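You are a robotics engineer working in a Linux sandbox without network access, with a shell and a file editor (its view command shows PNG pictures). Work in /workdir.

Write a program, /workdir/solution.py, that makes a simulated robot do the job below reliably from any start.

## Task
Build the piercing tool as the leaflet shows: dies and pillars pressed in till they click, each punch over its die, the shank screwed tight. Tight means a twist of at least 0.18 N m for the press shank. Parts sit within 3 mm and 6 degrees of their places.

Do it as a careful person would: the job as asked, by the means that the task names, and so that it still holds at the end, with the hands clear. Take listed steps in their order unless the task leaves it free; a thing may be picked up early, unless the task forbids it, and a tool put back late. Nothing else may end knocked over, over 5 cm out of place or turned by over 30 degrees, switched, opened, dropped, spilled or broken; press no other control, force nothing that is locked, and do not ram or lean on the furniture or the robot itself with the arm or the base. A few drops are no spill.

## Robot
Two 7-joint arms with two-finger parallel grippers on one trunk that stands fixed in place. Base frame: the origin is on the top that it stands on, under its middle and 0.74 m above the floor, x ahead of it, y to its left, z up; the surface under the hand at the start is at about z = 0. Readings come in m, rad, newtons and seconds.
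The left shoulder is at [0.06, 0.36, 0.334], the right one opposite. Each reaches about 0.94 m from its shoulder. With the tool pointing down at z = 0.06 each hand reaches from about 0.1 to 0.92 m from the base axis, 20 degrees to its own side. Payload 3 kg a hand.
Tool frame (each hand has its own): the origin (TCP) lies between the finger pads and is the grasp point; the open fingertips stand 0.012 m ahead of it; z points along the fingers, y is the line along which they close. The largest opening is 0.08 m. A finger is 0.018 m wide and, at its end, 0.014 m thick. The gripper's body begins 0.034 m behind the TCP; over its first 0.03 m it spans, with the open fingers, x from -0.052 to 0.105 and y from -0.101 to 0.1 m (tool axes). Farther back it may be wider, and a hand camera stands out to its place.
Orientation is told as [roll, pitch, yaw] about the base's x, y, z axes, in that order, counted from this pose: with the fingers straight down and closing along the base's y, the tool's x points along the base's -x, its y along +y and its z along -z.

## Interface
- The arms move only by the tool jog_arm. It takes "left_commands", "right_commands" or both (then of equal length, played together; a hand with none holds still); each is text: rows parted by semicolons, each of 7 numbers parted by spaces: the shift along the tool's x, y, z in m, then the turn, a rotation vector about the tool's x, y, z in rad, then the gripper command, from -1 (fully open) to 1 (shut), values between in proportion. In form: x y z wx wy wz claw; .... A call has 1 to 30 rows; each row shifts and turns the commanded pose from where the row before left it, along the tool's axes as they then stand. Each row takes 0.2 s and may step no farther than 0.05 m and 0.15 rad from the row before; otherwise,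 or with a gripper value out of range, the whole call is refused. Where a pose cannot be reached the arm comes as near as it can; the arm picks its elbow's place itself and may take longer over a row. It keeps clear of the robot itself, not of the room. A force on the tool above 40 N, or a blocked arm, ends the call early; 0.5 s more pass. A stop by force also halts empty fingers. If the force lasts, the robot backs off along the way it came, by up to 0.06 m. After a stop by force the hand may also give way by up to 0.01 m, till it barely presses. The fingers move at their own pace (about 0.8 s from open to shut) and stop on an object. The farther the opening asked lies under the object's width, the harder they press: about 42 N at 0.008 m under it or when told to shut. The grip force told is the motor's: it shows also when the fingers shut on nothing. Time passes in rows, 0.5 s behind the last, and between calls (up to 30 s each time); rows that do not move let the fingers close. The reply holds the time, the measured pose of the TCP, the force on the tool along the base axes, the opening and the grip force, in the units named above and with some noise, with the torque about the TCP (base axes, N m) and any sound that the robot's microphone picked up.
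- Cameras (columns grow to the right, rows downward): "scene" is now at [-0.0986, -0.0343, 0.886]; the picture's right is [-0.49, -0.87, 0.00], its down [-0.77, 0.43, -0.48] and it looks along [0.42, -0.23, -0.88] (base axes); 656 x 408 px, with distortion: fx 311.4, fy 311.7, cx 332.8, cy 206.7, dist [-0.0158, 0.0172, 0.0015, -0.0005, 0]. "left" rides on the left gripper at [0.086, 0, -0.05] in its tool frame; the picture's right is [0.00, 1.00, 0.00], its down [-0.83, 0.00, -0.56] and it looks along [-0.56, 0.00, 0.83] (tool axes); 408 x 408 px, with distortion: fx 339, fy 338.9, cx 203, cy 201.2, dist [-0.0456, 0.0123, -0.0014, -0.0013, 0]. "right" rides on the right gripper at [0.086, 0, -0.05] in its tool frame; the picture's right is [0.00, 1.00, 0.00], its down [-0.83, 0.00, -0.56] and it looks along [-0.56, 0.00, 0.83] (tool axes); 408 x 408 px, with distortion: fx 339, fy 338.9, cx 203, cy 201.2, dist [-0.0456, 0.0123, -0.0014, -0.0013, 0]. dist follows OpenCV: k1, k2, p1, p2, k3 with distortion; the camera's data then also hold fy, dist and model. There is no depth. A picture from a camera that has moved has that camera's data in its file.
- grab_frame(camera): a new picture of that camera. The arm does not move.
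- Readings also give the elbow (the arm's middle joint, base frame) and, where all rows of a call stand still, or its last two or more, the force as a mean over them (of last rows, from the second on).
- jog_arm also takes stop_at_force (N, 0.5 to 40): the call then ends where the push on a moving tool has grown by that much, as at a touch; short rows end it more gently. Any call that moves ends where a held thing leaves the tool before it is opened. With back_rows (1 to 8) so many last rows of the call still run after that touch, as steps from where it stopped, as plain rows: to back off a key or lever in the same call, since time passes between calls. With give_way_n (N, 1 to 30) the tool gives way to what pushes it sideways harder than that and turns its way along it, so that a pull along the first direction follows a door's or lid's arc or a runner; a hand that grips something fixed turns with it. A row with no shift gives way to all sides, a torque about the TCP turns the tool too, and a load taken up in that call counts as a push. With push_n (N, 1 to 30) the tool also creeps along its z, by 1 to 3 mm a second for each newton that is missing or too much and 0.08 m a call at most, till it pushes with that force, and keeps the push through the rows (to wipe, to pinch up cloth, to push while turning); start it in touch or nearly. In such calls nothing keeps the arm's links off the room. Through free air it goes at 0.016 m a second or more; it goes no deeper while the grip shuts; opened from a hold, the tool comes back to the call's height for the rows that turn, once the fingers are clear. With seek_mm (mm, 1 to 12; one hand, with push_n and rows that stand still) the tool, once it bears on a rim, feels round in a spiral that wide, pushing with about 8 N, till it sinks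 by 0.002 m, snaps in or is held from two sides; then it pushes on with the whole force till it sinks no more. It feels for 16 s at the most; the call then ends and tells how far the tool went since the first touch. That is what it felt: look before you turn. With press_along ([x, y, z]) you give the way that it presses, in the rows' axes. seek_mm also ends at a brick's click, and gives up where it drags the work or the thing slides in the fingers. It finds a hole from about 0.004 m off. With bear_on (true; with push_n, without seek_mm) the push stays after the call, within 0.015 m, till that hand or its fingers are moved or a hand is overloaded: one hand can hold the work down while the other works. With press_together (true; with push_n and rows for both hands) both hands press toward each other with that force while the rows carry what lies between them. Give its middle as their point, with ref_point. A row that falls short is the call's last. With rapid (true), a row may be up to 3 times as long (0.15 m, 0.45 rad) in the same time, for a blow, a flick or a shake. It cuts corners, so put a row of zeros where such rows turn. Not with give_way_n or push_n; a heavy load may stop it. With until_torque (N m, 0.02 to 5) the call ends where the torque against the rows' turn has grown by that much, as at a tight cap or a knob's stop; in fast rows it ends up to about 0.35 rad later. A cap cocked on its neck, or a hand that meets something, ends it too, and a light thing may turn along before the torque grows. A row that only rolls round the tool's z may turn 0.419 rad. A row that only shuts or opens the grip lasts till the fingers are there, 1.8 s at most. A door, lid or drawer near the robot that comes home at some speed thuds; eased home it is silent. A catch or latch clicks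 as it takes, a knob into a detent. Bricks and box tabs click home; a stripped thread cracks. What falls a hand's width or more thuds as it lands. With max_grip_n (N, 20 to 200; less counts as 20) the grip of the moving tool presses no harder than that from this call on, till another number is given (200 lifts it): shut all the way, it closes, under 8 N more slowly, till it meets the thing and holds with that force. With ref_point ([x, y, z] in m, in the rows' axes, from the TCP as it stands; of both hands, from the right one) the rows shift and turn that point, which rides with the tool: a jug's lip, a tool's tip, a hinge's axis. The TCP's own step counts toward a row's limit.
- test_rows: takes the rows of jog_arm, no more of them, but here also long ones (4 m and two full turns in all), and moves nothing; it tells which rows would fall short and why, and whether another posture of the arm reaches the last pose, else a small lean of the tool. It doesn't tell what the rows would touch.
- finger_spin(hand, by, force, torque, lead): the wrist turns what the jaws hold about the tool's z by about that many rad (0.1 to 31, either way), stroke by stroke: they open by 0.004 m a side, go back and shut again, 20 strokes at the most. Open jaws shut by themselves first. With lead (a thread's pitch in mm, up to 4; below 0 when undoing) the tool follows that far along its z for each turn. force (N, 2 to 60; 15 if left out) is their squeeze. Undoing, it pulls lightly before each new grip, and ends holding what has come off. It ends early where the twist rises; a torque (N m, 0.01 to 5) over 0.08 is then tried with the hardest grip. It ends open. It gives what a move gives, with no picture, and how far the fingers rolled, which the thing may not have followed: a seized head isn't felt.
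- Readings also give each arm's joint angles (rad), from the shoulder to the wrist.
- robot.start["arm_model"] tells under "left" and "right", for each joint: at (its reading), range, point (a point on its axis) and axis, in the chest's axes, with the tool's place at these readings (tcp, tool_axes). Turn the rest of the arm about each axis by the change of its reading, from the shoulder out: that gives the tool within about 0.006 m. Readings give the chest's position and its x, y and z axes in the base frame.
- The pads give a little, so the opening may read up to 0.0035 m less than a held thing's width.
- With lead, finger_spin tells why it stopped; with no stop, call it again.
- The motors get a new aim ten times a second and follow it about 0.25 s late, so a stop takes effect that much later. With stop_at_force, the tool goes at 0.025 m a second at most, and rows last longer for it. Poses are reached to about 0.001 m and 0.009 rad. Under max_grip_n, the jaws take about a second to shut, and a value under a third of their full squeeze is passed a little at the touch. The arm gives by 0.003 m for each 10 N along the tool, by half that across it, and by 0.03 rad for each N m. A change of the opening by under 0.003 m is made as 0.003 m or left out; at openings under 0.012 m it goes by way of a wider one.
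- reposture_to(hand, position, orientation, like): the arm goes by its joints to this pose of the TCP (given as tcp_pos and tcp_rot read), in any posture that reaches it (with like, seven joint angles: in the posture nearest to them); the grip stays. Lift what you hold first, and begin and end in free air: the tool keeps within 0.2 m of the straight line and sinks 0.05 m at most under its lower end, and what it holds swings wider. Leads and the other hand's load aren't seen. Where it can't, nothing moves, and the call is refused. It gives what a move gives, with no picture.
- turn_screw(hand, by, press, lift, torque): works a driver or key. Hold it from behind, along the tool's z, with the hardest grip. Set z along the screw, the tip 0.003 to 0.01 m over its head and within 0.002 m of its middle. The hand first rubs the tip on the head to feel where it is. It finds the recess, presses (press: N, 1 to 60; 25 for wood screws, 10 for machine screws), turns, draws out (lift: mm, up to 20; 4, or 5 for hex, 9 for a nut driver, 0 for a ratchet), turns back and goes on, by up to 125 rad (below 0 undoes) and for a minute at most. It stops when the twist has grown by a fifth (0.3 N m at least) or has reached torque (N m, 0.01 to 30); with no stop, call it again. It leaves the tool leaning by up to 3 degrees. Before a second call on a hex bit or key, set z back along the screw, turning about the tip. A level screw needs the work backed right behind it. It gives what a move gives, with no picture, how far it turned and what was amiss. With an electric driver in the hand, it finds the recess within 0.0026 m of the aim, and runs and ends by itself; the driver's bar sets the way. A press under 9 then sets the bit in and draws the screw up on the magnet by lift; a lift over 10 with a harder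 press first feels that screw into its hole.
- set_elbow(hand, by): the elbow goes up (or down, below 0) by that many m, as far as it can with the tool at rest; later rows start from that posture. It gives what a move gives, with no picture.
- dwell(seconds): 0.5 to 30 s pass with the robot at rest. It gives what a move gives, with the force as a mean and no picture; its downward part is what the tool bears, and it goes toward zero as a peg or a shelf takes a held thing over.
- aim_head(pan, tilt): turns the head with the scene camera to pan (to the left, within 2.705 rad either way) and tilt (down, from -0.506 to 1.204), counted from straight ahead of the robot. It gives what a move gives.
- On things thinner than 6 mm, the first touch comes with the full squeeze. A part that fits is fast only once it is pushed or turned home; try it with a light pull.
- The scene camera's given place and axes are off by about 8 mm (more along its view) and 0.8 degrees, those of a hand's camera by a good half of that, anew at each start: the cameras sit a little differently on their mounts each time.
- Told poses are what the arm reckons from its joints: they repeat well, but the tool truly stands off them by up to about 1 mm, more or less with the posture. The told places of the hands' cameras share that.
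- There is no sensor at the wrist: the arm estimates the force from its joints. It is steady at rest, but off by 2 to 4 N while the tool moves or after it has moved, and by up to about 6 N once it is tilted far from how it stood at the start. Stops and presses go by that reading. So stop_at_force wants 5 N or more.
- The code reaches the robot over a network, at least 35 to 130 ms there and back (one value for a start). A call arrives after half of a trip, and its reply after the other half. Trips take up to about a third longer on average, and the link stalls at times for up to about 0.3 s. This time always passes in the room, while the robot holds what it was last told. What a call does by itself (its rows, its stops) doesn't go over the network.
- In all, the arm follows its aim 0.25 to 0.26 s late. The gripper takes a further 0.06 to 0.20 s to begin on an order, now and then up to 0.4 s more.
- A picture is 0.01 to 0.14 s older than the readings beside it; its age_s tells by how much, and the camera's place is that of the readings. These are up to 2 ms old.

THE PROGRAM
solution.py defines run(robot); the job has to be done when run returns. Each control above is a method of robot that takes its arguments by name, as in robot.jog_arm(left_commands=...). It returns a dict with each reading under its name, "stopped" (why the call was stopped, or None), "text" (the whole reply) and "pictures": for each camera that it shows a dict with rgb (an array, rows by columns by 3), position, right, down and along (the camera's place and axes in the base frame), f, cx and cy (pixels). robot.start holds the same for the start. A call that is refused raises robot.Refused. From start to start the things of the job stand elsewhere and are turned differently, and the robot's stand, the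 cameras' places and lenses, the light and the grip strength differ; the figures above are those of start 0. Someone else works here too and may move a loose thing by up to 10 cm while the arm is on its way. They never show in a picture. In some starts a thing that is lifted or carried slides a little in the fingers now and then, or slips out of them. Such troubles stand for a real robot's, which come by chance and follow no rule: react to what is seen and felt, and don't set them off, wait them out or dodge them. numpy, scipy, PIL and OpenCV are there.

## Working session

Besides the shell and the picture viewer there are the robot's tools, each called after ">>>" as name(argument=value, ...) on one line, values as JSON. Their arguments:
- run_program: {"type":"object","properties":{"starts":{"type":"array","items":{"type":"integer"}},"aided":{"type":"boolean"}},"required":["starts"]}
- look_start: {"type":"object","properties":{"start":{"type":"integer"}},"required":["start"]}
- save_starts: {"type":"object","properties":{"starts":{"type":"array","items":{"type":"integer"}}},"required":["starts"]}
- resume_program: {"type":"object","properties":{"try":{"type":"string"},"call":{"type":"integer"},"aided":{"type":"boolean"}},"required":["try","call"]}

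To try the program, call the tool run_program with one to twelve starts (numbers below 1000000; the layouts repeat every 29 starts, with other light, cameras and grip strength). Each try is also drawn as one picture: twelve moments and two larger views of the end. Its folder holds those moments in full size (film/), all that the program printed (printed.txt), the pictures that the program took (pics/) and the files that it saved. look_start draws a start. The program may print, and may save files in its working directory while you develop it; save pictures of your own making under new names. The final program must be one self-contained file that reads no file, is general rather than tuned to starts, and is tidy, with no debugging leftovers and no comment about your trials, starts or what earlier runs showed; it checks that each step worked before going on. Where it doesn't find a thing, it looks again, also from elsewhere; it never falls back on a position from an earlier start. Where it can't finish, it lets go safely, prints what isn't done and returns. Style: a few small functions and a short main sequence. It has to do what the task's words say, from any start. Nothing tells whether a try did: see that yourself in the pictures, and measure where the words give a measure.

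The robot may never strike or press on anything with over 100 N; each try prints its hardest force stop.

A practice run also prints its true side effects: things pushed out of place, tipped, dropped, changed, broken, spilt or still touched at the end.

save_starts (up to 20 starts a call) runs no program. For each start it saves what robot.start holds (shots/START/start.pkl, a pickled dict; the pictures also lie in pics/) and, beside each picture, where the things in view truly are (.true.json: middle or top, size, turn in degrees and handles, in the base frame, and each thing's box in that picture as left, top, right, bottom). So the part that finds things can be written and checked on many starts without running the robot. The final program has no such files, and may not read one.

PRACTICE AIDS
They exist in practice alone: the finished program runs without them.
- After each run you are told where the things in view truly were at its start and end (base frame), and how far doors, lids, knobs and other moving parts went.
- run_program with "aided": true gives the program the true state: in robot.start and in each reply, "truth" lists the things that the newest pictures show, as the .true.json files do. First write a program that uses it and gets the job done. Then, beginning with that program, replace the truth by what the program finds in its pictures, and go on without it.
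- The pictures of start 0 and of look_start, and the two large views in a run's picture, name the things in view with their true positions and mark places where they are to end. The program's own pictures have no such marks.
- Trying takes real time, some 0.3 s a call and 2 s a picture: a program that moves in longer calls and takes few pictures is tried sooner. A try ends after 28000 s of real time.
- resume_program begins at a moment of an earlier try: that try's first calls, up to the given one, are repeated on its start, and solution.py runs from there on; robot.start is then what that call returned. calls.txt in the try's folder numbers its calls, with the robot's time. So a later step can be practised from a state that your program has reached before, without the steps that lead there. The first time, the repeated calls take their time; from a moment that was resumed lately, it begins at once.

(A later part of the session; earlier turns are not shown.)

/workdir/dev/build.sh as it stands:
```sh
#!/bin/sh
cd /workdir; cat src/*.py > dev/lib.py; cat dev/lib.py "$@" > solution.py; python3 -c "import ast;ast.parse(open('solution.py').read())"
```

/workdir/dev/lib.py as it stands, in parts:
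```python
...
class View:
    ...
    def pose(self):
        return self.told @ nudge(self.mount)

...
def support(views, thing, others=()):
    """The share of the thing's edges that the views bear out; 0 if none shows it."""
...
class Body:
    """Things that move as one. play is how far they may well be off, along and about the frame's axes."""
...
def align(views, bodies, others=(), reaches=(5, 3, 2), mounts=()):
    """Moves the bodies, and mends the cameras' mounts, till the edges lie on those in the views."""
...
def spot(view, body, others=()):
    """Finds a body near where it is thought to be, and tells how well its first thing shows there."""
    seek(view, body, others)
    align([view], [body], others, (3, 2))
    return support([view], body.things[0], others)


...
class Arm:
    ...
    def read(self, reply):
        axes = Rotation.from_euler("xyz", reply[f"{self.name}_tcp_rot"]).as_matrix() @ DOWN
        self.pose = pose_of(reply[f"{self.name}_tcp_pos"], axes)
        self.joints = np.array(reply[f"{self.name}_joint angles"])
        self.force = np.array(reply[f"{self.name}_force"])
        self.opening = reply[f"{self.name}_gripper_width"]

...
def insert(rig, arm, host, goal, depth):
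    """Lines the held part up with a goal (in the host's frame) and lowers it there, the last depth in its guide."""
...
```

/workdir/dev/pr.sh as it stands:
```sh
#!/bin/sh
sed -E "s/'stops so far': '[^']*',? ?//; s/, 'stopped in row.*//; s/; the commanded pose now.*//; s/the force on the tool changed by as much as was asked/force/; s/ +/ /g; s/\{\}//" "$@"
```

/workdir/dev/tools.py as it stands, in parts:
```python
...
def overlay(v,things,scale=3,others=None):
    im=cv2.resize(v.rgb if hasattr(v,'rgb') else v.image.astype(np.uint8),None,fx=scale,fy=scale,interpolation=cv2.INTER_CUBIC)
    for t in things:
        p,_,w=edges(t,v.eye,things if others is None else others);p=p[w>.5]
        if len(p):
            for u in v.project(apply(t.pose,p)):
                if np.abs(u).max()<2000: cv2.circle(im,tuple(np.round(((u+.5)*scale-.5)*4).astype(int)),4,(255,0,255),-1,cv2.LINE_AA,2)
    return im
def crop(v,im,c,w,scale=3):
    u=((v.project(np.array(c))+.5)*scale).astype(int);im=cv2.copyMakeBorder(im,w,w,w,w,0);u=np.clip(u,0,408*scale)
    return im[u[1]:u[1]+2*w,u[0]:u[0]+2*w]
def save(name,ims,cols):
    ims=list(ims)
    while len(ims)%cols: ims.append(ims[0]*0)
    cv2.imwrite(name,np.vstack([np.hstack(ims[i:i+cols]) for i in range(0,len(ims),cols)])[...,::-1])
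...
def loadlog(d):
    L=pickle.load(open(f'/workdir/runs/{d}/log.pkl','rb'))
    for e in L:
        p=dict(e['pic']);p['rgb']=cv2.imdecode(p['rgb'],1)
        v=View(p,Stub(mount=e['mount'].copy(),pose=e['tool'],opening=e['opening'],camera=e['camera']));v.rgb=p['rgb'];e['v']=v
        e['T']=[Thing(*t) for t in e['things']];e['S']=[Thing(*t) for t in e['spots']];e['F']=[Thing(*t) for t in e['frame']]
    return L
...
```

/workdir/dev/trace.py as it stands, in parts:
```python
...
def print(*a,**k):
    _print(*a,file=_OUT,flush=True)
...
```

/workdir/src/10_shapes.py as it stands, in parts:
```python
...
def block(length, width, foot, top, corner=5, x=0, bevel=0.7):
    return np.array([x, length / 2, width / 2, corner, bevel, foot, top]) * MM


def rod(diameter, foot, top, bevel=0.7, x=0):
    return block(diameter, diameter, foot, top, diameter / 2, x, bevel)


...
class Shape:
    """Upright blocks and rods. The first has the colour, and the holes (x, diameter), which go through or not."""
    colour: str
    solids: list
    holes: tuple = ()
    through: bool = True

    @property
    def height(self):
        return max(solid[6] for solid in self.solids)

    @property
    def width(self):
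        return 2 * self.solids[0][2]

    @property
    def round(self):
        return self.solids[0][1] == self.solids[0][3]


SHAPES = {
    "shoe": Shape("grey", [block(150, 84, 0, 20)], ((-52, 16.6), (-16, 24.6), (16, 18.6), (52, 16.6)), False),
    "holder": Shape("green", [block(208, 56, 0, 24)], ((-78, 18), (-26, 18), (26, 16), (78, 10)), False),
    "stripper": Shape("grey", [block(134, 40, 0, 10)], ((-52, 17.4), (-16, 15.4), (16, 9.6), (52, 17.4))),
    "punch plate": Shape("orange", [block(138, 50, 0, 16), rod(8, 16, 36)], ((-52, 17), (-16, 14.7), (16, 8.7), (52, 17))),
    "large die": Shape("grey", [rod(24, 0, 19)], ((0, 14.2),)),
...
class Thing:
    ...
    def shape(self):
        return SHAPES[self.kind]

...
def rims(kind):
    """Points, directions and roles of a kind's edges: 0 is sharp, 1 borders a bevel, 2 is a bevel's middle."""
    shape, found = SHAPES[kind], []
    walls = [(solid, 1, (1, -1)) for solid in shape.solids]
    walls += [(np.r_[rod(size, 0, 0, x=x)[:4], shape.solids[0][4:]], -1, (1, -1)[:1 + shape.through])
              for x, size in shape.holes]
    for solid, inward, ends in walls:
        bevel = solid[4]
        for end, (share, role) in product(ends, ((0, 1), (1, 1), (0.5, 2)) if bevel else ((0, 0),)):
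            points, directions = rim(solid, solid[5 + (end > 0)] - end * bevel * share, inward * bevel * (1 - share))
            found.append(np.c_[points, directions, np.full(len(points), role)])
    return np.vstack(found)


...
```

View /workdir/tmp/o.png

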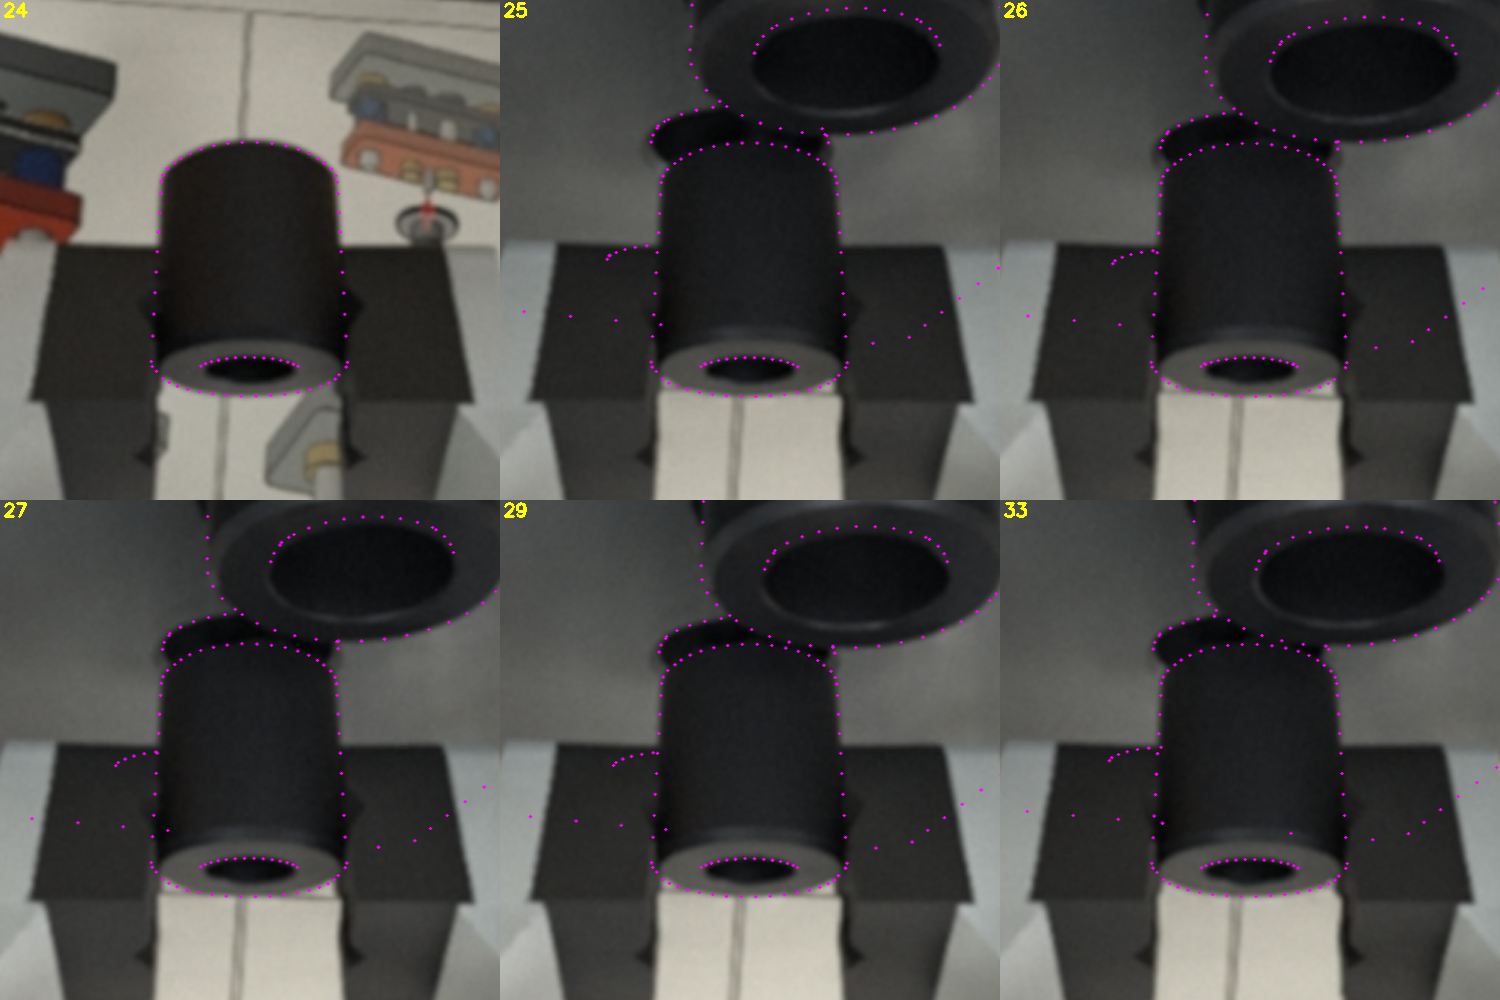

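```bash
cd /workdir && grep "#133" runs/010_start1/printed.txt; echo; sed -e "s/, 'stopped in row.*//" runs/010_start8/printed.txt | grep -v "#.* rep " | cut -c1-170 | sed -n 7,60p
```

```text
    #133 jog r t240 [434.4 168.   41. ] F [0.3 1.2 1.1] w16.9 foot [434.9 167.4  20.4] sl0.33 {'stopped': 'stopped in row 13 (right hand): force', 'stopped in row 13 (right hand)': "the force on the tool changed by as much as was asked; the commanded pose now lies on the row's line, as far along as the tool got"}

== large die -16 call 55 cpu40
  cal ['shoe'] dict_values([array([ 2.2,  2.7,  7.5, -1. ,  5.5,  1.7])]) [0.66 0.7  0.79 0.7  0.62 0.71]
  take right large die [213.1  58.2   0. ] slant 0.00 cost 0.5
    #75 jog r t148 [ 404.8 -170.4  149.9] F [0.9 0.3 0.1] w38.2 sl0.29 
   spot v18 large die 0.55 [-0.2 -0.3  0.   0.   0.   0. ]
    #81 jog r t159 [213.3  58.2  43.4] F [ 1.7  0.5 -0.3] w38.2 sl0.57 
   spot v19 large die 0.67 [-0.5 -0.5  0.   0.   0.  -0. ]
    #84 jog r t162 [212.3  57.3  19.1] F [1.6 1.4 0.5] w38.2 sl0.60 
    #85 jog r t163 [212.2  57.2  19.1] F [1.4 1.2 0.6] w22.7 sl0.60 
    #86 jog r t165 [212.3  56.7  42.9] F [ 0.6  1.8 -1.7] w22.7 foot [212.6  56.9  23.8] sl0.57 
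    #87 jog r t167 [212.5  57.1 144.4] F [ 1.2  0.9 -1.8] w22.7 foot [212.8  57.3 125.3] sl0.48 
   spot v20 large die 0.89 [ 0.4 -0.2 -0.6  0.7 24.2  0. ]
   spot v20 shoe 0.77 [ 0.7 -0.2  0.9  0.   0.  -5.4]
    #95 jog r t188 [ 418.1 -161.2   43.1] F [ 0.5  0.3 -1.3] w22.6 foot [ 417.5 -161.6   24.6] sl0.46 
   spot v21 large die 0.68 [ 0.1  0.  -0.1 -0.6  0.7  0. ]
   spot v21 shoe 0.68 [-0.6  0.4  1.3  0.   0.  -4. ]
    #98 jog r t190 [ 418.4 -160.3   43.1] F [ 0.8  0.4 -0.9] w22.6 foot [ 417.7 -160.7   24.6] sl0.47 
    #99 jog r t194 [ 419.3 -160.5   34.7] F [2.2 3.7 1. ] w22.6 foot [ 418.6 -160.9   16.2] sl0.48 
    #100 jog r t195 [ 419.1 -160.3   34.2] F [4.4 2.4 0.6] w22.6 foot [ 418.4 -160.7   15.7] sl0.48 
    #101 jog r t196 [ 418.3 -161.2   34. ] F [ 1.1  0.7 -1.6] w32.6 foot [ 417.6 -161.6   15.5] sl0.48 
    #102 jog r t197 [ 418.1 -160.3   53.2] F [ 0.4  0.5 -0.5] w32.6 sl0.45 
    #103 jog r t200 [ 418.2 -160.1  144.7] F [ 0.9  1.8 -0.2] w32.6 sl0.37 
    #104 jog l t202 [-303.5  738.6  521.1] F [-0.2 -0.5  1.1] w0.0 sl0.58 
    #115 jog l t231 [ 418.4 -161.1   52.8] F [-0.3 -0.5  0.7] w0.0 sl0.78 
    #116 jog l t235 [ 418.3 -161.1   41.5] F [ 0.8 -0.4  1.3] w0.0 sl0.78 {'stopped': 'stopped in row 15 (left hand): force'
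    #117 jog l t236 [ 418.4 -161.2   41.5] F [ 0.4 -0.1  3.2] w0.0 sl0.78 
    #118 jog l t237 [ 418.4 -161.2   41.4] F [-1.1  1.9  7.7] w0.0 sl0.78 
    #119 jog l t239 [ 418.4 -161.2   41.4] F [-1.6  3.  10. ] w0.0 sl0.78 
    #120 jog l t240 [ 418.4 -161.2   41.4] F [-3.2  5.  14.3] w0.0 sl0.78 
    #121 jog l t241 [ 418.4 -161.2   41.4] F [-3.9  5.9 16.5] w0.0 sl0.78 
    #122 jog l t242 [ 418.4 -161.2   41.3] F [-5.2  7.8 20.8] w0.0 sl0.78 
    #123 jog l t243 [ 418.4 -161.2   41.3] F [-5.8  8.7 23.1] w0.0 sl0.78 
    #124 jog l t245 [ 418.4 -161.2   41.3] F [-7.3 10.7 27.4] w0.0 sl0.78 
    #125 jog l t246 [ 418.4 -161.2   41.2] F [-7.7 11.5 29.7] w0.0 sl0.78 
    #126 jog l t247 [ 418.4 -161.2   41.2] F [-9.2 13.3 33.8] w0.0 sl0.78 
    #127 jog l t250 [ 418.9 -160.9  125.2] F [-0.1 -1.  -0.1] w0.0 sl0.80 
!! the large die did not click
the large die did not click
== large die -16 call 127 cpu50
!! no hand can bring the large die to its place
no hand can bring the large die to its place
== large die -16 call 127 cpu51
!! no hand can bring the large die to its place
no hand can bring the large die to its place
end cpu51
```

```bash
cd /workdir && sed -e "s/, 'stopped in row.*//" runs/010_start17/printed.txt | cut -c1-170 | awk '/== pillar/{p=1} p' | head -70
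```

```text
== pillar -52 call 161 cpu41
  take left pillar [193.3 -52.8   5. ] slant 0.00 cost 0.5
    #162 jog l t305 [ 363.5 -191.9  129.4] F [ 1.3 -0.1 -1.7] w30.0 sl0.98 
    #163 rep r t307 [-147.7 -842.   520.5] F [-0.4  0.5 -0.9] w79.9 sl0.89 
    #164 rep l t310 [ 252.1 -157.4  257.1] F [ 0.  -0.2 -0.5] w30.0 sl0.80 
    #165 rep l t313 [193.4 -52.6 208.8] F [ 0.3 -0.9  0.9] w30.0 sl0.47 
   spot v26 pillar 0.40 [-0.7 -0.9  0.   0.   0.   0. ]
    #168 jog l t317 [192.4 -53.5 122. ] F [0.9 0.3 0.7] w30.0 sl0.44 
   spot v27 pillar 0.66 [ 0.1 -0.4  0.   0.   0.   0. ]
    #171 jog l t320 [191.9 -53.   88.5] F [0.1 0.4 0.6] w30.0 sl0.46 
    #172 jog l t321 [191.8 -53.   88.6] F [-0.1  0.3  0.5] w15.6 sl0.46 
    #173 jog l t323 [191.4 -52.8 112.5] F [ 1.   0.2 -1.8] w15.6 foot [191.5 -52.6  28.9] sl0.44 
    #174 jog l t326 [191.9 -53.  209.4] F [ 0.2  0.4 -2.7] w15.6 foot [192.  -52.8 125.8] sl0.46 
    #175 rep r t328 [-414.3 -585.3  520.9] F [ 0.2  0.1 -1.4] w79.9 sl0.27 
    #176 rep l t330 [ 275.9 -176.9  289.3] F [-0.7 -0.1 -2.1] w15.6 foot [ 262.4 -191.5  208.1] sl0.94 
    #177 rep l t333 [ 425.7 -219.5  208.8] F [ 0.   0.6 -1.9] w15.6 foot [ 426.  -219.6  125.2] sl1.08 
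   spot v28 pillar 0.71 [ 0.   0.1 -0.4  1.   2.3  0. ]
   spot v28 shoe 0.80 [ 0.4 -0.2  0.7  0.   0.  -7.3]
    #180 jog l t339 [ 425.9 -220.1  105.6] F [-0.9  1.1 -0.3] w15.6 foot [ 425.9 -219.9   22.4] sl1.03 
   spot v29 pillar 0.59 [ 0.4  0.   0.1  0.2 29.6  0. ]
   spot v29 shoe 0.56 [-0.6 -0.1  0.7  0.   0.   1.6]
    #183 jog l t342 [ 426.3 -220.5  106.6] F [ 0.1  0.5 -0.9] w15.6 foot [ 426.1 -219.6   23.3] sl1.04 
   spot v30 pillar 0.54 [ 0.3 -0.1  0.2  3.8 31.3  0. ]
   spot v30 shoe 0.58 [ 0.2 -0.   0.7 -0.   0.   0.2]
    #186 jog l t345 [ 426.  -220.   106.9] F [ 0.3 -0.1 -1.1] w15.6 foot [ 425.9 -219.1   23.4] sl1.06 
    #187 jog l t348 [ 426.4 -220.5  103.2] F [0.3 0.9 0.9] w15.6 foot [ 426.  -219.5   19.7] sl1.05 {'stopped': 'stopped in row 12 (left hand): force'
    #188 jog l t349 [ 426.3 -220.2  107.3] F [ 0.6  0.2 -3.1] w15.6 foot [ 425.4 -219.8   23.8] sl1.06 
   spot v31 pillar 0.48 [-0.1  0.1  0.4 -2.7 38.1  0. ]
   spot v31 shoe 0.58 [-0.3 -0.1  0.8  0.   0.   3. ]
    #191 jog l t352 [ 425.5 -219.6  107.7] F [ 1.2  0.2 -3. ] w15.6 foot [ 424.9 -219.1   23.8] sl1.07 
   spot v32 pillar 0.45 [-0.  -0.1  0.3  1.  36.4  0. ]
   spot v32 shoe 0.55 [ 0.6  0.1  0.6  0.   0.  -1.2]
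    #194 jog l t354 [ 426.  -219.5  107.6] F [-1.   0.  -2.9] w15.6 foot [ 425.8 -219.2   23.4] sl1.08 
    #195 jog l t357 [ 426.2 -220.1  103.3] F [-0.3  0.9 -0.6] w15.6 foot [ 426.  -219.7   19.1] sl1.07 {'stopped': 'stopped in row 14 (left hand): force'
    #196 jog l t358 [ 426.2 -219.8  107.9] F [ 0.5  0.5 -3.1] w15.6 foot [ 425.  -219.5   23.7] sl1.08 
   spot v33 pillar 0.39 [ 0.3 -0.   0.1 -0.8 29.3  0. ]
   spot v33 shoe 0.48 [-0.8 -0.   0.5  0.   0.   2.1]
    #199 jog l t361 [ 426.6 -219.3  108. ] F [ 0.6  0.8 -2.3] w15.6 foot [ 425.7 -218.7   23.7] sl1.09 
   spot v34 pillar 0.38 [ 0.5 -0.2  0.1  8.6 32.5  0. ]
   spot v34 shoe 0.45 [0.4 0.3 0.5 0.  0.  0.9]
    #202 jog l t363 [ 427.4 -220.   108.3] F [ 1.4  1.3 -2.7] w15.6 foot [ 425.6 -219.3   23.9] sl1.07 
    #203 jog l t367 [ 427.1 -220.2  103.7] F [2.3 0.4 0.6] w15.6 foot [ 425.4 -219.6   19.3] sl1.06 {'stopped': 'stopped in row 13 (left hand): force'
    #204 jog l t368 [ 427.4 -219.6  107.3] F [ 2.3  0.6 -2.3] w15.6 foot [ 426.2 -218.5   22.9] sl1.07 
   spot v35 pillar 0.35 [ 0.4 -0.1  0.   6.5 26.1  0. ]
   spot v35 shoe 0.49 [-0.1  0.   0.3  0.   0.  -0.9]
    #207 jog l t370 [ 426.5 -221.4  107.5] F [ 1.   0.4 -2.4] w15.6 foot [ 425.3 -220.1   22.9] sl1.02 
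   spot v36 pillar 0.34 [ 0.3 -0.   0.2 -1.7 37.1  0. ]
   spot v36 shoe 0.52 [ 0.2 -0.1  0.6  0.   0.   0.8]
    #210 jog l t373 [ 427.  -221.   108.5] F [ 0.5 -0.4 -2. ] w15.6 foot [ 426.  -219.    23.6] sl0.97 
    #211 jog l t376 [ 427.9 -221.9  102.7] F [0.8 1.  1.2] w15.6 foot [ 426.9 -219.9   17.8] sl0.96 {'stopped': 'stopped in row 14 (left hand): force'
    #212 jog l t377 [ 426.6 -221.2  108.7] F [ 1.9 -0.1 -3.3] w15.6 foot [ 424.9 -219.7   23.8] sl0.97 
   spot v37 pillar 0.28 [ 0.2  0.   0.4 -4.8 37.   0. ]
   spot v37 pillar 0.48 [  -0.9    0.7    2.9   -7.7 -302.2    0. ]
   spot v37 shoe 0.54 [-0.3 -0.1  0.4  0.   0.   0.2]
    #215 jog l t381 [ 426.7 -219.4  111.3] F [ 0.2  0.6 -1.1] w15.4 foot [ 426.2 -218.8   23.5] sl1.02 
   spot v38 pillar 0.40 [ 0.  -0.1  0.2 -0.3 -1.9  0. ]
   spot v38 shoe 0.63 [ 0.2  0.2  0.6  0.   0.  -2. ]
    #218 jog l t383 [ 426.7 -219.3  111.5] F [ 0.4  0.7 -1. ] w15.4 foot [ 426.3 -219.    23.5] sl1.02 
    #219 jog l t387 [ 426.8 -219.6  103.5] F [ 0.3 -0.4  3.8] w15.4 foot [ 426.4 -219.1   15.5] sl1.01 
    #220 jog l t388 [ 426.6 -219.8  103.5] F [ 0.  -0.2  1.5] w15.4 foot [ 426.  -219.1   15.5] sl1.01 {'stopped': 'stopped in row 3 (left hand): force'
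    #221 jog l t390 [ 426.6 -219.8  103.3] F [ 0.4 -0.3  0.6] w24.5 foot [ 426.  -219.1   15.3] sl1.01 
    #222 jog l t391 [ 426.1 -219.2  124.1] F [ 0.7  0.4 -1.6] w24.5 sl1.05 
    #223 jog l t392 [ 426.1 -218.9  144.7] F [-0.3 -0.2 -1.2] w24.5 sl1.06 
    #224 jog l t394 [ 426.1 -218.9  144.6] F [-0.4 -0.3 -1.1] w0.0 sl1.06 
    #225 rep l t395 [ 339.6 -247.   165.7] F [ 0.8  0.  -0.9] w0.0 sl1.10 
    #226 rep l t396 [ 426.1 -219.7  150.3] F [-0.2  0.   0.3] w0.0 sl1.10 
    #227 jog l t398 [ 425.5 -219.9  122.4] F [ 0.2 -0.3  1.2] w0.0 sl1.06 
    #228 jog l t402 [ 425.3 -219.7  107.2] F [ 0.3 -0.1  0.5] w0.0 sl1.03 
    #229 jog l t403 [ 425.2 -219.5  105. ] F [1.1 0.5 0.7] w0.0 sl1.03 
    #230 jog l t404 [ 425.5 -219.6  103.8] F [1.3 0.6 0.4] w0.0 sl1.03 
```

```bash
cd /workdir && cat > tmp/a2.py <<'E'
import sys;sys.path.insert(0,'/workdir/dev')
from tools import *
ims=[]
for d,i in (('010_start1',20),('010_start1',24),('010_start8',20)):
    e=loadlog(d)[i];v=e['v'];t=e['S'][0]
    v.rgb=(255*(v.rgb/255.)**.55).astype(np.uint8)
    ims.append(crop(v,overlay(v,[t],6),t.middle,330,6))
L=loadlog('010_start17')
for i in (27,28,29):
    e=L[i];v=e['v'];t=e['S'][0]
    ims.append(crop(v,overlay(v,[t],2.5),t.middle,330,2.5))
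save('tmp/o.png',ims,3)
E
python3 tmp/a2.py; grep -B2 snap runs/010_start17/printed.txt | cut -c1-120
```

```text
    #121 jog l t239 [ 392.7 -205.5   41.3] F [-4.1  9.2 25.5] w0.0 sl0.98 
    #122 jog l t240 [ 392.7 -205.5   41.3] F [-4.7 10.2 27.7] w0.0 sl0.98 
    #123 jog l t242 [ 392.5 -205.5   40.4] F [-5.4 12.  30.5] w0.0 sl0.98 {'heard': 'snap'}
--
    #158 jog l t298 [ 363.5 -192.4   41.1] F [-4.4  9.1 21.3] w0.0 sl0.96 
    #159 jog l t299 [ 363.5 -192.4   41.1] F [-5.  10.1 23.4] w0.0 sl0.96 
    #160 jog l t300 [ 363.5 -192.4   40.3] F [-5.7 11.8 26.4] w0.0 sl0.97 {'heard': 'snap'}Traceback (most recent call last):
  File "/workdir/tmp/a2.py", line 11, in <module>
    ims.append(crop(v,overlay(v,[t],2.5),t.middle,330,2.5))
               ~~~~^^^^^^^^^^^^^^^^^^^^^^^^^^^^^^^^^^^^^^^
  File "/workdir/dev/tools.py", line 15, in crop
    return im[u[1]:u[1]+2*w,u[0]:u[0]+2*w]
           ~~^^^^^^^^^^^^^^^^^^^^^^^^^^^^^
TypeError: slice indices must be integers or None or have an __index__ method
```

View /workdir/tmp/o.png

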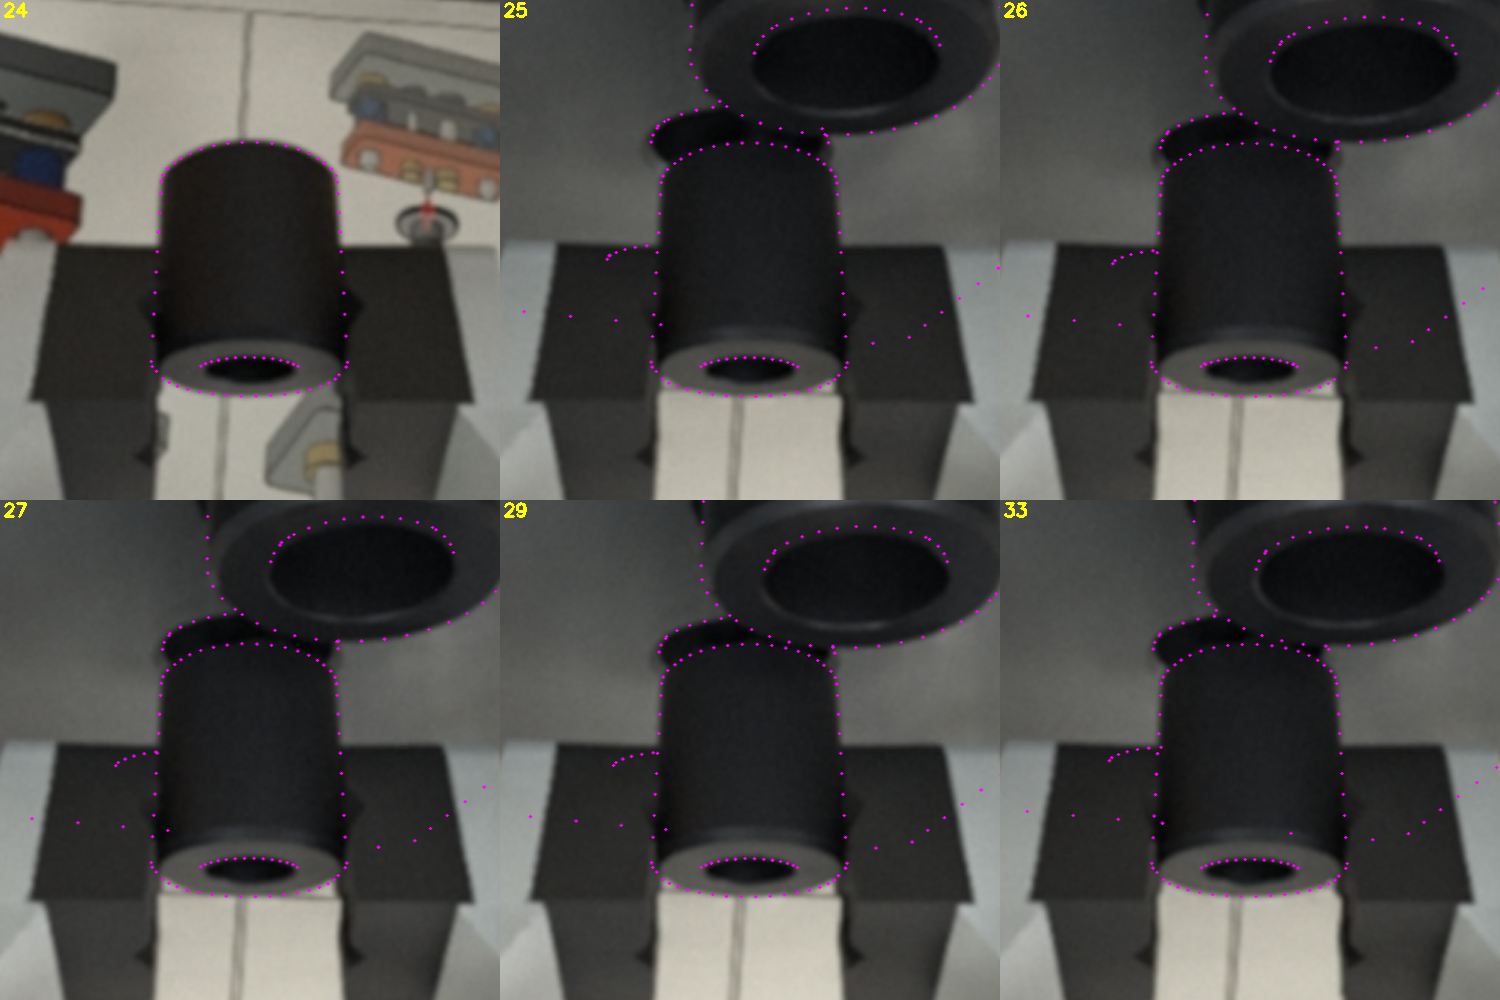

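```bash
cd /workdir && sed -i 's/u=np.clip(u,0,408\*scale)/u=np.clip(u,0,int(408*scale))/' dev/tools.py && python3 tmp/a2.py
```

```text
(no output)
```

View /workdir/tmp/o.png

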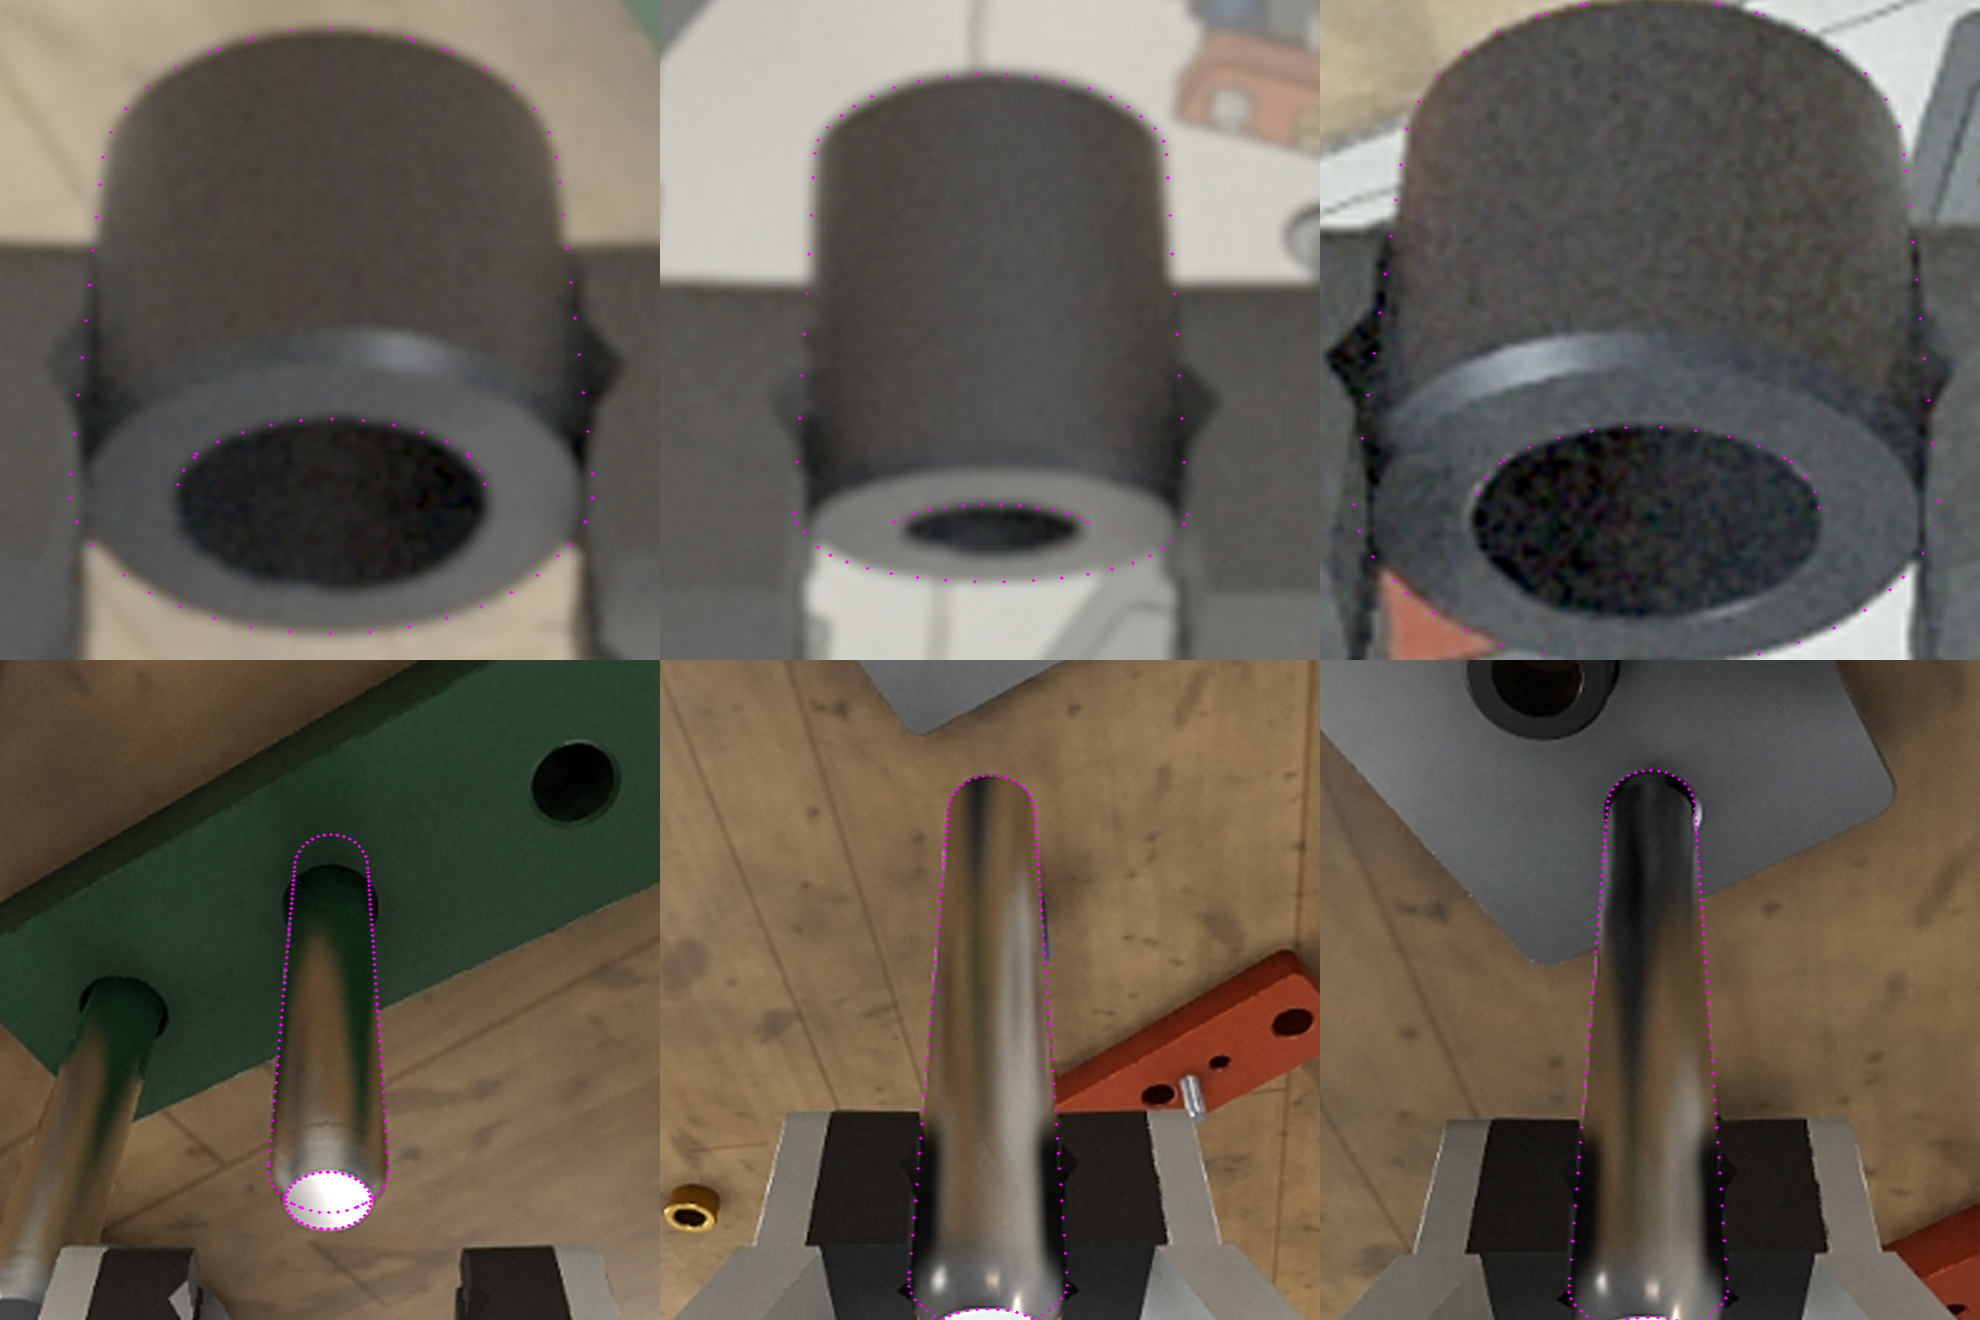

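```bash
cd /workdir && python3 - <<'E'
s=open('src/10_shapes.py').read()
s=s.replace("""    holes: tuple = ()
    through: bool = True
""","""    holes: tuple = ()
    lead_in: float = 0.3
    through: bool = True
""")
s=s.replace("(52, 16.6)), False)","(52, 16.6)), 0.7, False)").replace("(78, 10)), False)","(78, 10)), 0.7, False)")
s=s.replace("""(np.r_[rod(size, 0, 0, x=x)[:4], shape.solids[0][4:]], -1""","""(np.r_[rod(size, 0, 0, shape.lead_in, x)[:5], shape.solids[0][5:]], -1""")
open('src/10_shapes.py','w').write(s)
E
sh dev/build.sh; cat > tmp/a3.py <<'E'
import sys;sys.path.insert(0,'/workdir/dev')
from tools import *
D=[]
for d in('010_start1','010_start8','010_start17'):
    L=loadlog(d)
    for i,e in enumerate(L):
        if e['load'] and 'die' in e['load'][0] and not L[i-1]['load']: D.append((d,i,e,L[i-1],L[i-2]))
for bev,hb,dh in [(0.7,.7,0),(1,.3,0),(1.2,.3,0),(1.5,.3,0),(1.2,.3,.3),(1.2,0.01,0),(1.2,.5,0),(1,0.01,.2)]:
    SHAPES['large die']=Shape('grey',[rod(24,0,19,bev)],((0,14.2+dh),),hb);SHAPES['small die']=Shape('grey',[rod(18,0,19,bev)],((0,8.2+dh),),hb);rims.cache_clear()
    print(bev,hb,dh)
    for d,i,e,near,hov in D:
        v=e['v'];out=[]
        for w in (hov,near):
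            t=Thing(e['load'][0],w['S'][0].pose.copy());b=Body([t],[.002,.002,0,0,0,0]);s=spot(w['v'],b);out+=[round(s,2),(b.shift[:2]*1e3).round(1)]
        t=Thing(e['load'][0],v.tool@e['load'][1]);b=Body([t],np.array([.003,.0003,.003,.004,.12,0]),v.tool);s=spot(v,b)
        print('   ',d,i,t.kind,*out,'| %.2f'%s,(b.shift*1e3).round(1)[[0,1,2,4]])
E
python3 tmp/a3.py
```

```text
0.7 0.7 0
    010_start1 20 large die 0.83 [-0. -0.] 0.72 [-0.  0.] | 0.89 [-0.4 -0.2  0.2 31.5]
    010_start1 24 small die 0.89 [-0. -0.] 0.71 [-0. -0.] | 0.89 [-0.8 -0.1 -0.  33.3]
    010_start8 20 large die 0.55 [-0.  0.] 0.68 [-0. -0.] | 0.89 [ 0.4 -0.2 -0.6 24.2]
    010_start17 20 large die 0.81 [-0.  0.] 0.76 [-0.  0.] | 0.88 [ 0.5  0.  -1.  25.5]
    010_start17 24 small die 0.9 [-0.  0.] 0.82 [ 0. -0.] | 0.89 [-0.3  0.  -0.3 39.5]
1 0.3 0
    010_start1 20 large die 0.77 [-0.1 -0.1] 0.81 [-0.1 -0.1] | 0.82 [ 0.4 -0.2 -0.2 13. ]
    010_start1 24 small die 0.86 [-0.1 -0.1] 0.78 [0.1 0. ] | 0.84 [-0.  -0.  -0.5 30. ]
    010_start8 20 large die 0.49 [0. 0.] 0.74 [0.1 0.1] | 0.80 [ 1.2 -0.2 -1.   7. ]
    010_start17 20 large die 0.78 [-0.  -0.1] 0.72 [-0.   0.1] | 0.84 [ 1.4  0.  -1.4  7. ]
    010_start17 24 small die 0.91 [-0. -0.] 0.85 [ 0. -0.] | 0.84 [ 1.   0.1 -1.  13.1]
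1.2 0.3 0
    010_start1 20 large die 0.76 [-0.1 -0.1] 0.81 [-0. -0.] | 0.79 [ 1.  -0.2 -0.7 12.3]
    010_start1 24 small die 0.86 [-0.1 -0.1] 0.77 [0.1 0.1] | 0.81 [ 0.5 -0.  -0.8 28. ]
    010_start8 20 large die 0.48 [0. 0.] 0.71 [0.1 0.1] | 0.77 [ 1.7 -0.1 -1.3  6.3]
    010_start17 20 large die 0.77 [ 0.  -0.1] 0.67 [-0.   0.1] | 0.83 [ 2.   0.  -1.8  6.1]
    010_start17 24 small die 0.91 [ 0. -0.] 0.81 [ 0.1 -0. ] | 0.82 [ 1.8  0.1 -1.5  9.3]
1.5 0.3 0
    010_start1 20 large die 0.75 [-0.1 -0.1] 0.77 [0. 0.] | 0.73 [ 1.8 -0.3 -1.2 11.3]
    010_start1 24 small die 0.84 [-0. -0.] 0.74 [0.2 0.2] | 0.78 [ 1.4 -0.  -1.4 24.7]
    010_start8 20 large die 0.46 [0. 0.] 0.66 [0.1 0.1] | 0.70 [ 2.3 -0.1 -1.7  7.5]
    010_start17 20 large die 0.75 [ 0.  -0.1] 0.61 [-0.   0.1] | 0.78 [ 2.8  0.  -2.3  4.7]
    010_start17 24 small die 0.9 [ 0. -0.] 0.75 [ 0.1 -0. ] | 0.77 [ 2.8  0.1 -2.2  5.4]
1.2 0.3 0.3
    010_start1 20 large die 0.71 [-0. -0.] 0.74 [0. 0.] | 0.74 [ 0.8 -0.3 -0.6 21.4]
    010_start1 24 small die 0.78 [-0.1 -0.1] 0.7 [0.1 0.1] | 0.77 [ 0.5 -0.1 -0.8 34.8]
    010_start8 20 large die 0.46 [-0.   0.1] 0.7 [-0.  0.] | 0.71 [ 1.6 -0.2 -1.3 16. ]
    010_start17 20 large die 0.75 [-0. -0.] 0.64 [-0.1  0.2] | 0.78 [ 1.8  0.  -1.8 14.4]
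    010_start17 24 small die 0.88 [ 0. -0.] 0.75 [ 0.2 -0. ] | 0.76 [ 1.5  0.  -1.4 21.4]
1.2 0.01 0
    010_start1 20 large die 0.8 [-0.2 -0.1] 0.87 [-0.2 -0.1] | 0.89 [ 1.  -0.2 -0.4 -3.4]
    010_start1 24 small die 0.93 [-0.2 -0.2] 0.86 [-0.1 -0.2] | 0.91 [ 0.2 -0.  -0.4 13.5]
    010_start8 20 large die 0.49 [0.1 0.1] 0.71 [0.2 0.3] | 0.88 [ 1.6 -0.1 -1.1 -6.9]
    010_start17 20 large die 0.77 [ 0.  -0.1] 0.71 [ 0.1 -0.2] | 0.93 [  2.   -0.   -1.7 -11.5]
    010_start17 24 small die 0.92 [-0.1 -0. ] 0.88 [-0.2 -0. ] | 0.93 [  1.9   0.1  -1.4 -13.5]
1.2 0.5 0
    010_start1 20 large die 0.73 [-0. -0.] 0.73 [0.1 0.1] | 0.70 [ 1.1 -0.3 -0.8 23. ]
    010_start1 24 small die 0.8 [-0. -0.] 0.7 [0.3 0.3] | 0.71 [ 0.7 -0.1 -1.  30.1]
    010_start8 20 large die 0.47 [-0. -0.] 0.63 [-0. -0.] | 0.70 [ 1.9 -0.1 -1.6 16.3]
    010_start17 20 large die 0.75 [-0.  0.] 0.63 [-0.2  0.3] | 0.73 [ 2.   0.  -1.9 17.4]
    010_start17 24 small die 0.87 [ 0.1 -0. ] 0.74 [ 0.3 -0. ] | 0.74 [ 1.7  0.1 -1.6 25.7]
1 0.01 0.2
    010_start1 20 large die 0.77 [-0.2 -0.1] 0.88 [-0.2 -0.1] | 0.90 [ 0.3 -0.2 -0.   3.3]
    010_start1 24 small die 0.89 [-0.1 -0.2] 0.84 [-0.1 -0.1] | 0.90 [-0.4 -0.  -0.1 20.9]
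    010_start8 20 large die 0.49 [0.1 0.1] 0.79 [0.2 0.2] | 0.88 [ 1.  -0.2 -0.7 -0.7]
    010_start17 20 large die 0.78 [ 0.  -0.1] 0.76 [ 0.1 -0.1] | 0.92 [ 1.3 -0.  -1.3 -4.7]
    010_start17 24 small die 0.92 [-0.1 -0. ] 0.91 [-0.2 -0. ] | 0.92 [ 1.   0.  -0.9 -2.3]
```

```bash
cd /workdir && cat > tmp/a4.py <<'E'
import sys;sys.path.insert(0,'/workdir/dev')
from tools import *
D=[]
for d in('010_start1','010_start8','010_start17'):
    L=loadlog(d);shoe=[t for t in L[18]['T'] if t.kind=='shoe'][0]
    for e in L[12:18]: e['v'].mount=L[18]['mount'];D.append((e['v'],shoe))
def ev(bev,hb,dh,h=20,dl=0,show=False):
    SHAPES['shoe']=Shape('grey',[block(150+dl,84+dl,0,h,bevel=bev)],tuple((x,d+dh) for x,d in((-52,16),(-16,24),(16,18),(52,16))),hb,False);rims.cache_clear()
    S=[];Z=[]
    for v,s in D:
        t=Thing('shoe',s.pose.copy());b=Body([t],[.002,.002,.002,0,0,.02]);align([v],[b],(),(3,2,2));S.append(support([v],t));Z.append(b.shift[2]*1e3)
    print(bev,hb,dh,h,dl,'%.3f'%np.mean(S),np.round(Z,1))
for a in [(.7,.7,.6),(1,.7,.6),(1.5,.7,.6),(.3,.7,.6),(0,.7,.6),(.7,0,.6),(.7,0,1.2),(.7,.4,.6),(.7,1,.6),(.7,1,.2),(.7,.7,.2),(.7,.7,1),(.7,.7,.6,20.5),(.7,.7,.6,19.5),(.7,.7,.6,20,.5),(.7,.7,.6,20,-.5)]: ev(*a)
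e=loadlog('010_start17')[15];v=e['v'];v.mount=D[-1][0].mount;v.rgb=(255*(v.rgb/255.)**.6).astype(np.uint8)
e2=loadlog('010_start8')[21];v2=e2['v'];v2.rgb=(255*(v2.rgb/255.)**.6).astype(np.uint8)
save('tmp/o.png',[crop(v,overlay(v,[],4),D[-1][1].middle,450,4),overlay(v2,[],900/408)[:900,:900]],2)
E
python3 tmp/a4.py
```

```text
0.7 0.7 0.6 20 0 0.743 [ 0.4 -1.1 -0.1  0.5 -0.3  0.9 -0.2 -0.7 -0.2  0.9  0.9  0.2 -0.6 -1.3  0.3  1.   0.1  0.1]
1 0.7 0.6 20 0 0.753 [ 0.9 -0.6  0.3  0.9  0.1  1.3  0.2 -0.2  0.2  1.2  1.2  0.6 -0.2 -1.   0.8  1.4  0.5  0.4]
1.5 0.7 0.6 20 0 0.739 [-0.3 -1.3 -0.1  0.5 -0.2  0.7  0.5 -0.2 -0.3  0.5  0.9  1.  -0.6 -1.2 -0.4  0.4  0.4  0.2]
0.3 0.7 0.6 20 0 0.716 [-0.7 -1.9 -0.5  0.1 -0.6  0.4 -0.7 -1.1 -0.6  0.1 -0.1 -0.2 -1.  -1.6 -0.   0.4 -0.2 -0. ]
0 0.7 0.6 20 0 0.716 [-1.2 -2.3 -1.6 -0.5 -1.2 -0.3 -2.3 -2.8 -2.1 -1.  -0.9 -0.7 -1.6 -1.8 -0.6 -0.3 -0.4 -0.4]
0.7 0 0.6 20 0 0.735 [-0.5 -1.6 -0.1 -0.  -0.8  0.3 -0.3 -0.7 -1.1 -0.5  0.4  0.2 -0.7 -1.4 -0.4  0.1 -0.3 -0.3]
0.7 0 1.2 20 0 0.766 [-0.9 -2.  -0.5 -0.1 -0.8  0.4 -0.2 -0.8 -1.2 -0.5  0.5  0.5 -1.1 -1.6 -1.  -0.4 -0.2 -0.8]
0.7 0.4 0.6 20 0 0.760 [ 0.5 -1.   0.   0.4 -0.3  1.  -0.1 -0.5 -0.   1.   1.1  0.2 -0.5 -1.3  0.4  1.1  0.   0.1]
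0.7 1 0.6 20 0 0.729 [ 0.2 -1.4 -0.1  0.5 -0.4  0.7 -0.2 -0.7 -0.4  0.6  0.7  0.2 -0.6 -1.3  0.3  0.7  0.1 -0.1]
0.7 1 0.2 20 0 0.701 [ 0.1 -1.3 -0.   0.4 -0.4  0.9 -0.1 -0.9  0.2  0.9  0.8  0.2 -0.5 -1.2  0.3  0.6  0.1 -0.2]
0.7 0.7 0.2 20 0 0.713 [ 0.2 -1.2 -0.   0.3 -0.4  1.  -0.1 -0.8  0.2  1.1  1.1  0.1 -0.5 -1.2  0.4  0.9  0.1  0.1]
0.7 0.7 1 20 0 0.761 [ 0.4 -1.1 -0.1  0.6 -0.3  0.9 -0.2 -0.6 -0.6  0.7  0.8  0.3 -0.6 -1.3  0.4  1.1  0.1  0.2]
0.7 0.7 0.6 20.5 0 0.743 [-0.1 -1.6 -0.5 -0.  -0.8  0.4 -0.6 -1.1 -0.6  0.4  0.4 -0.3 -1.  -1.8 -0.1  0.6 -0.4 -0.4]
0.7 0.7 0.6 19.5 0 0.744 [ 0.8 -0.7  0.4  1.   0.2  1.4  0.3 -0.2  0.3  1.4  1.4  0.7 -0.1 -0.9  0.8  1.5  0.6  0.6]
0.7 0.7 0.6 20 0.5 0.734 [-0.2 -1.9 -0.6  0.  -0.9  0.5 -0.7 -1.  -0.4  0.6  0.4 -0.3 -1.5 -1.9 -0.5  0.5 -0.4 -0.6]
0.7 0.7 0.6 20 -0.5 0.745 [ 1.  -0.4  0.5  0.9  0.3  1.4  0.4 -0.2 -0.   1.   1.2  0.7  0.3 -0.7  1.   1.5  0.6  0.6]
```

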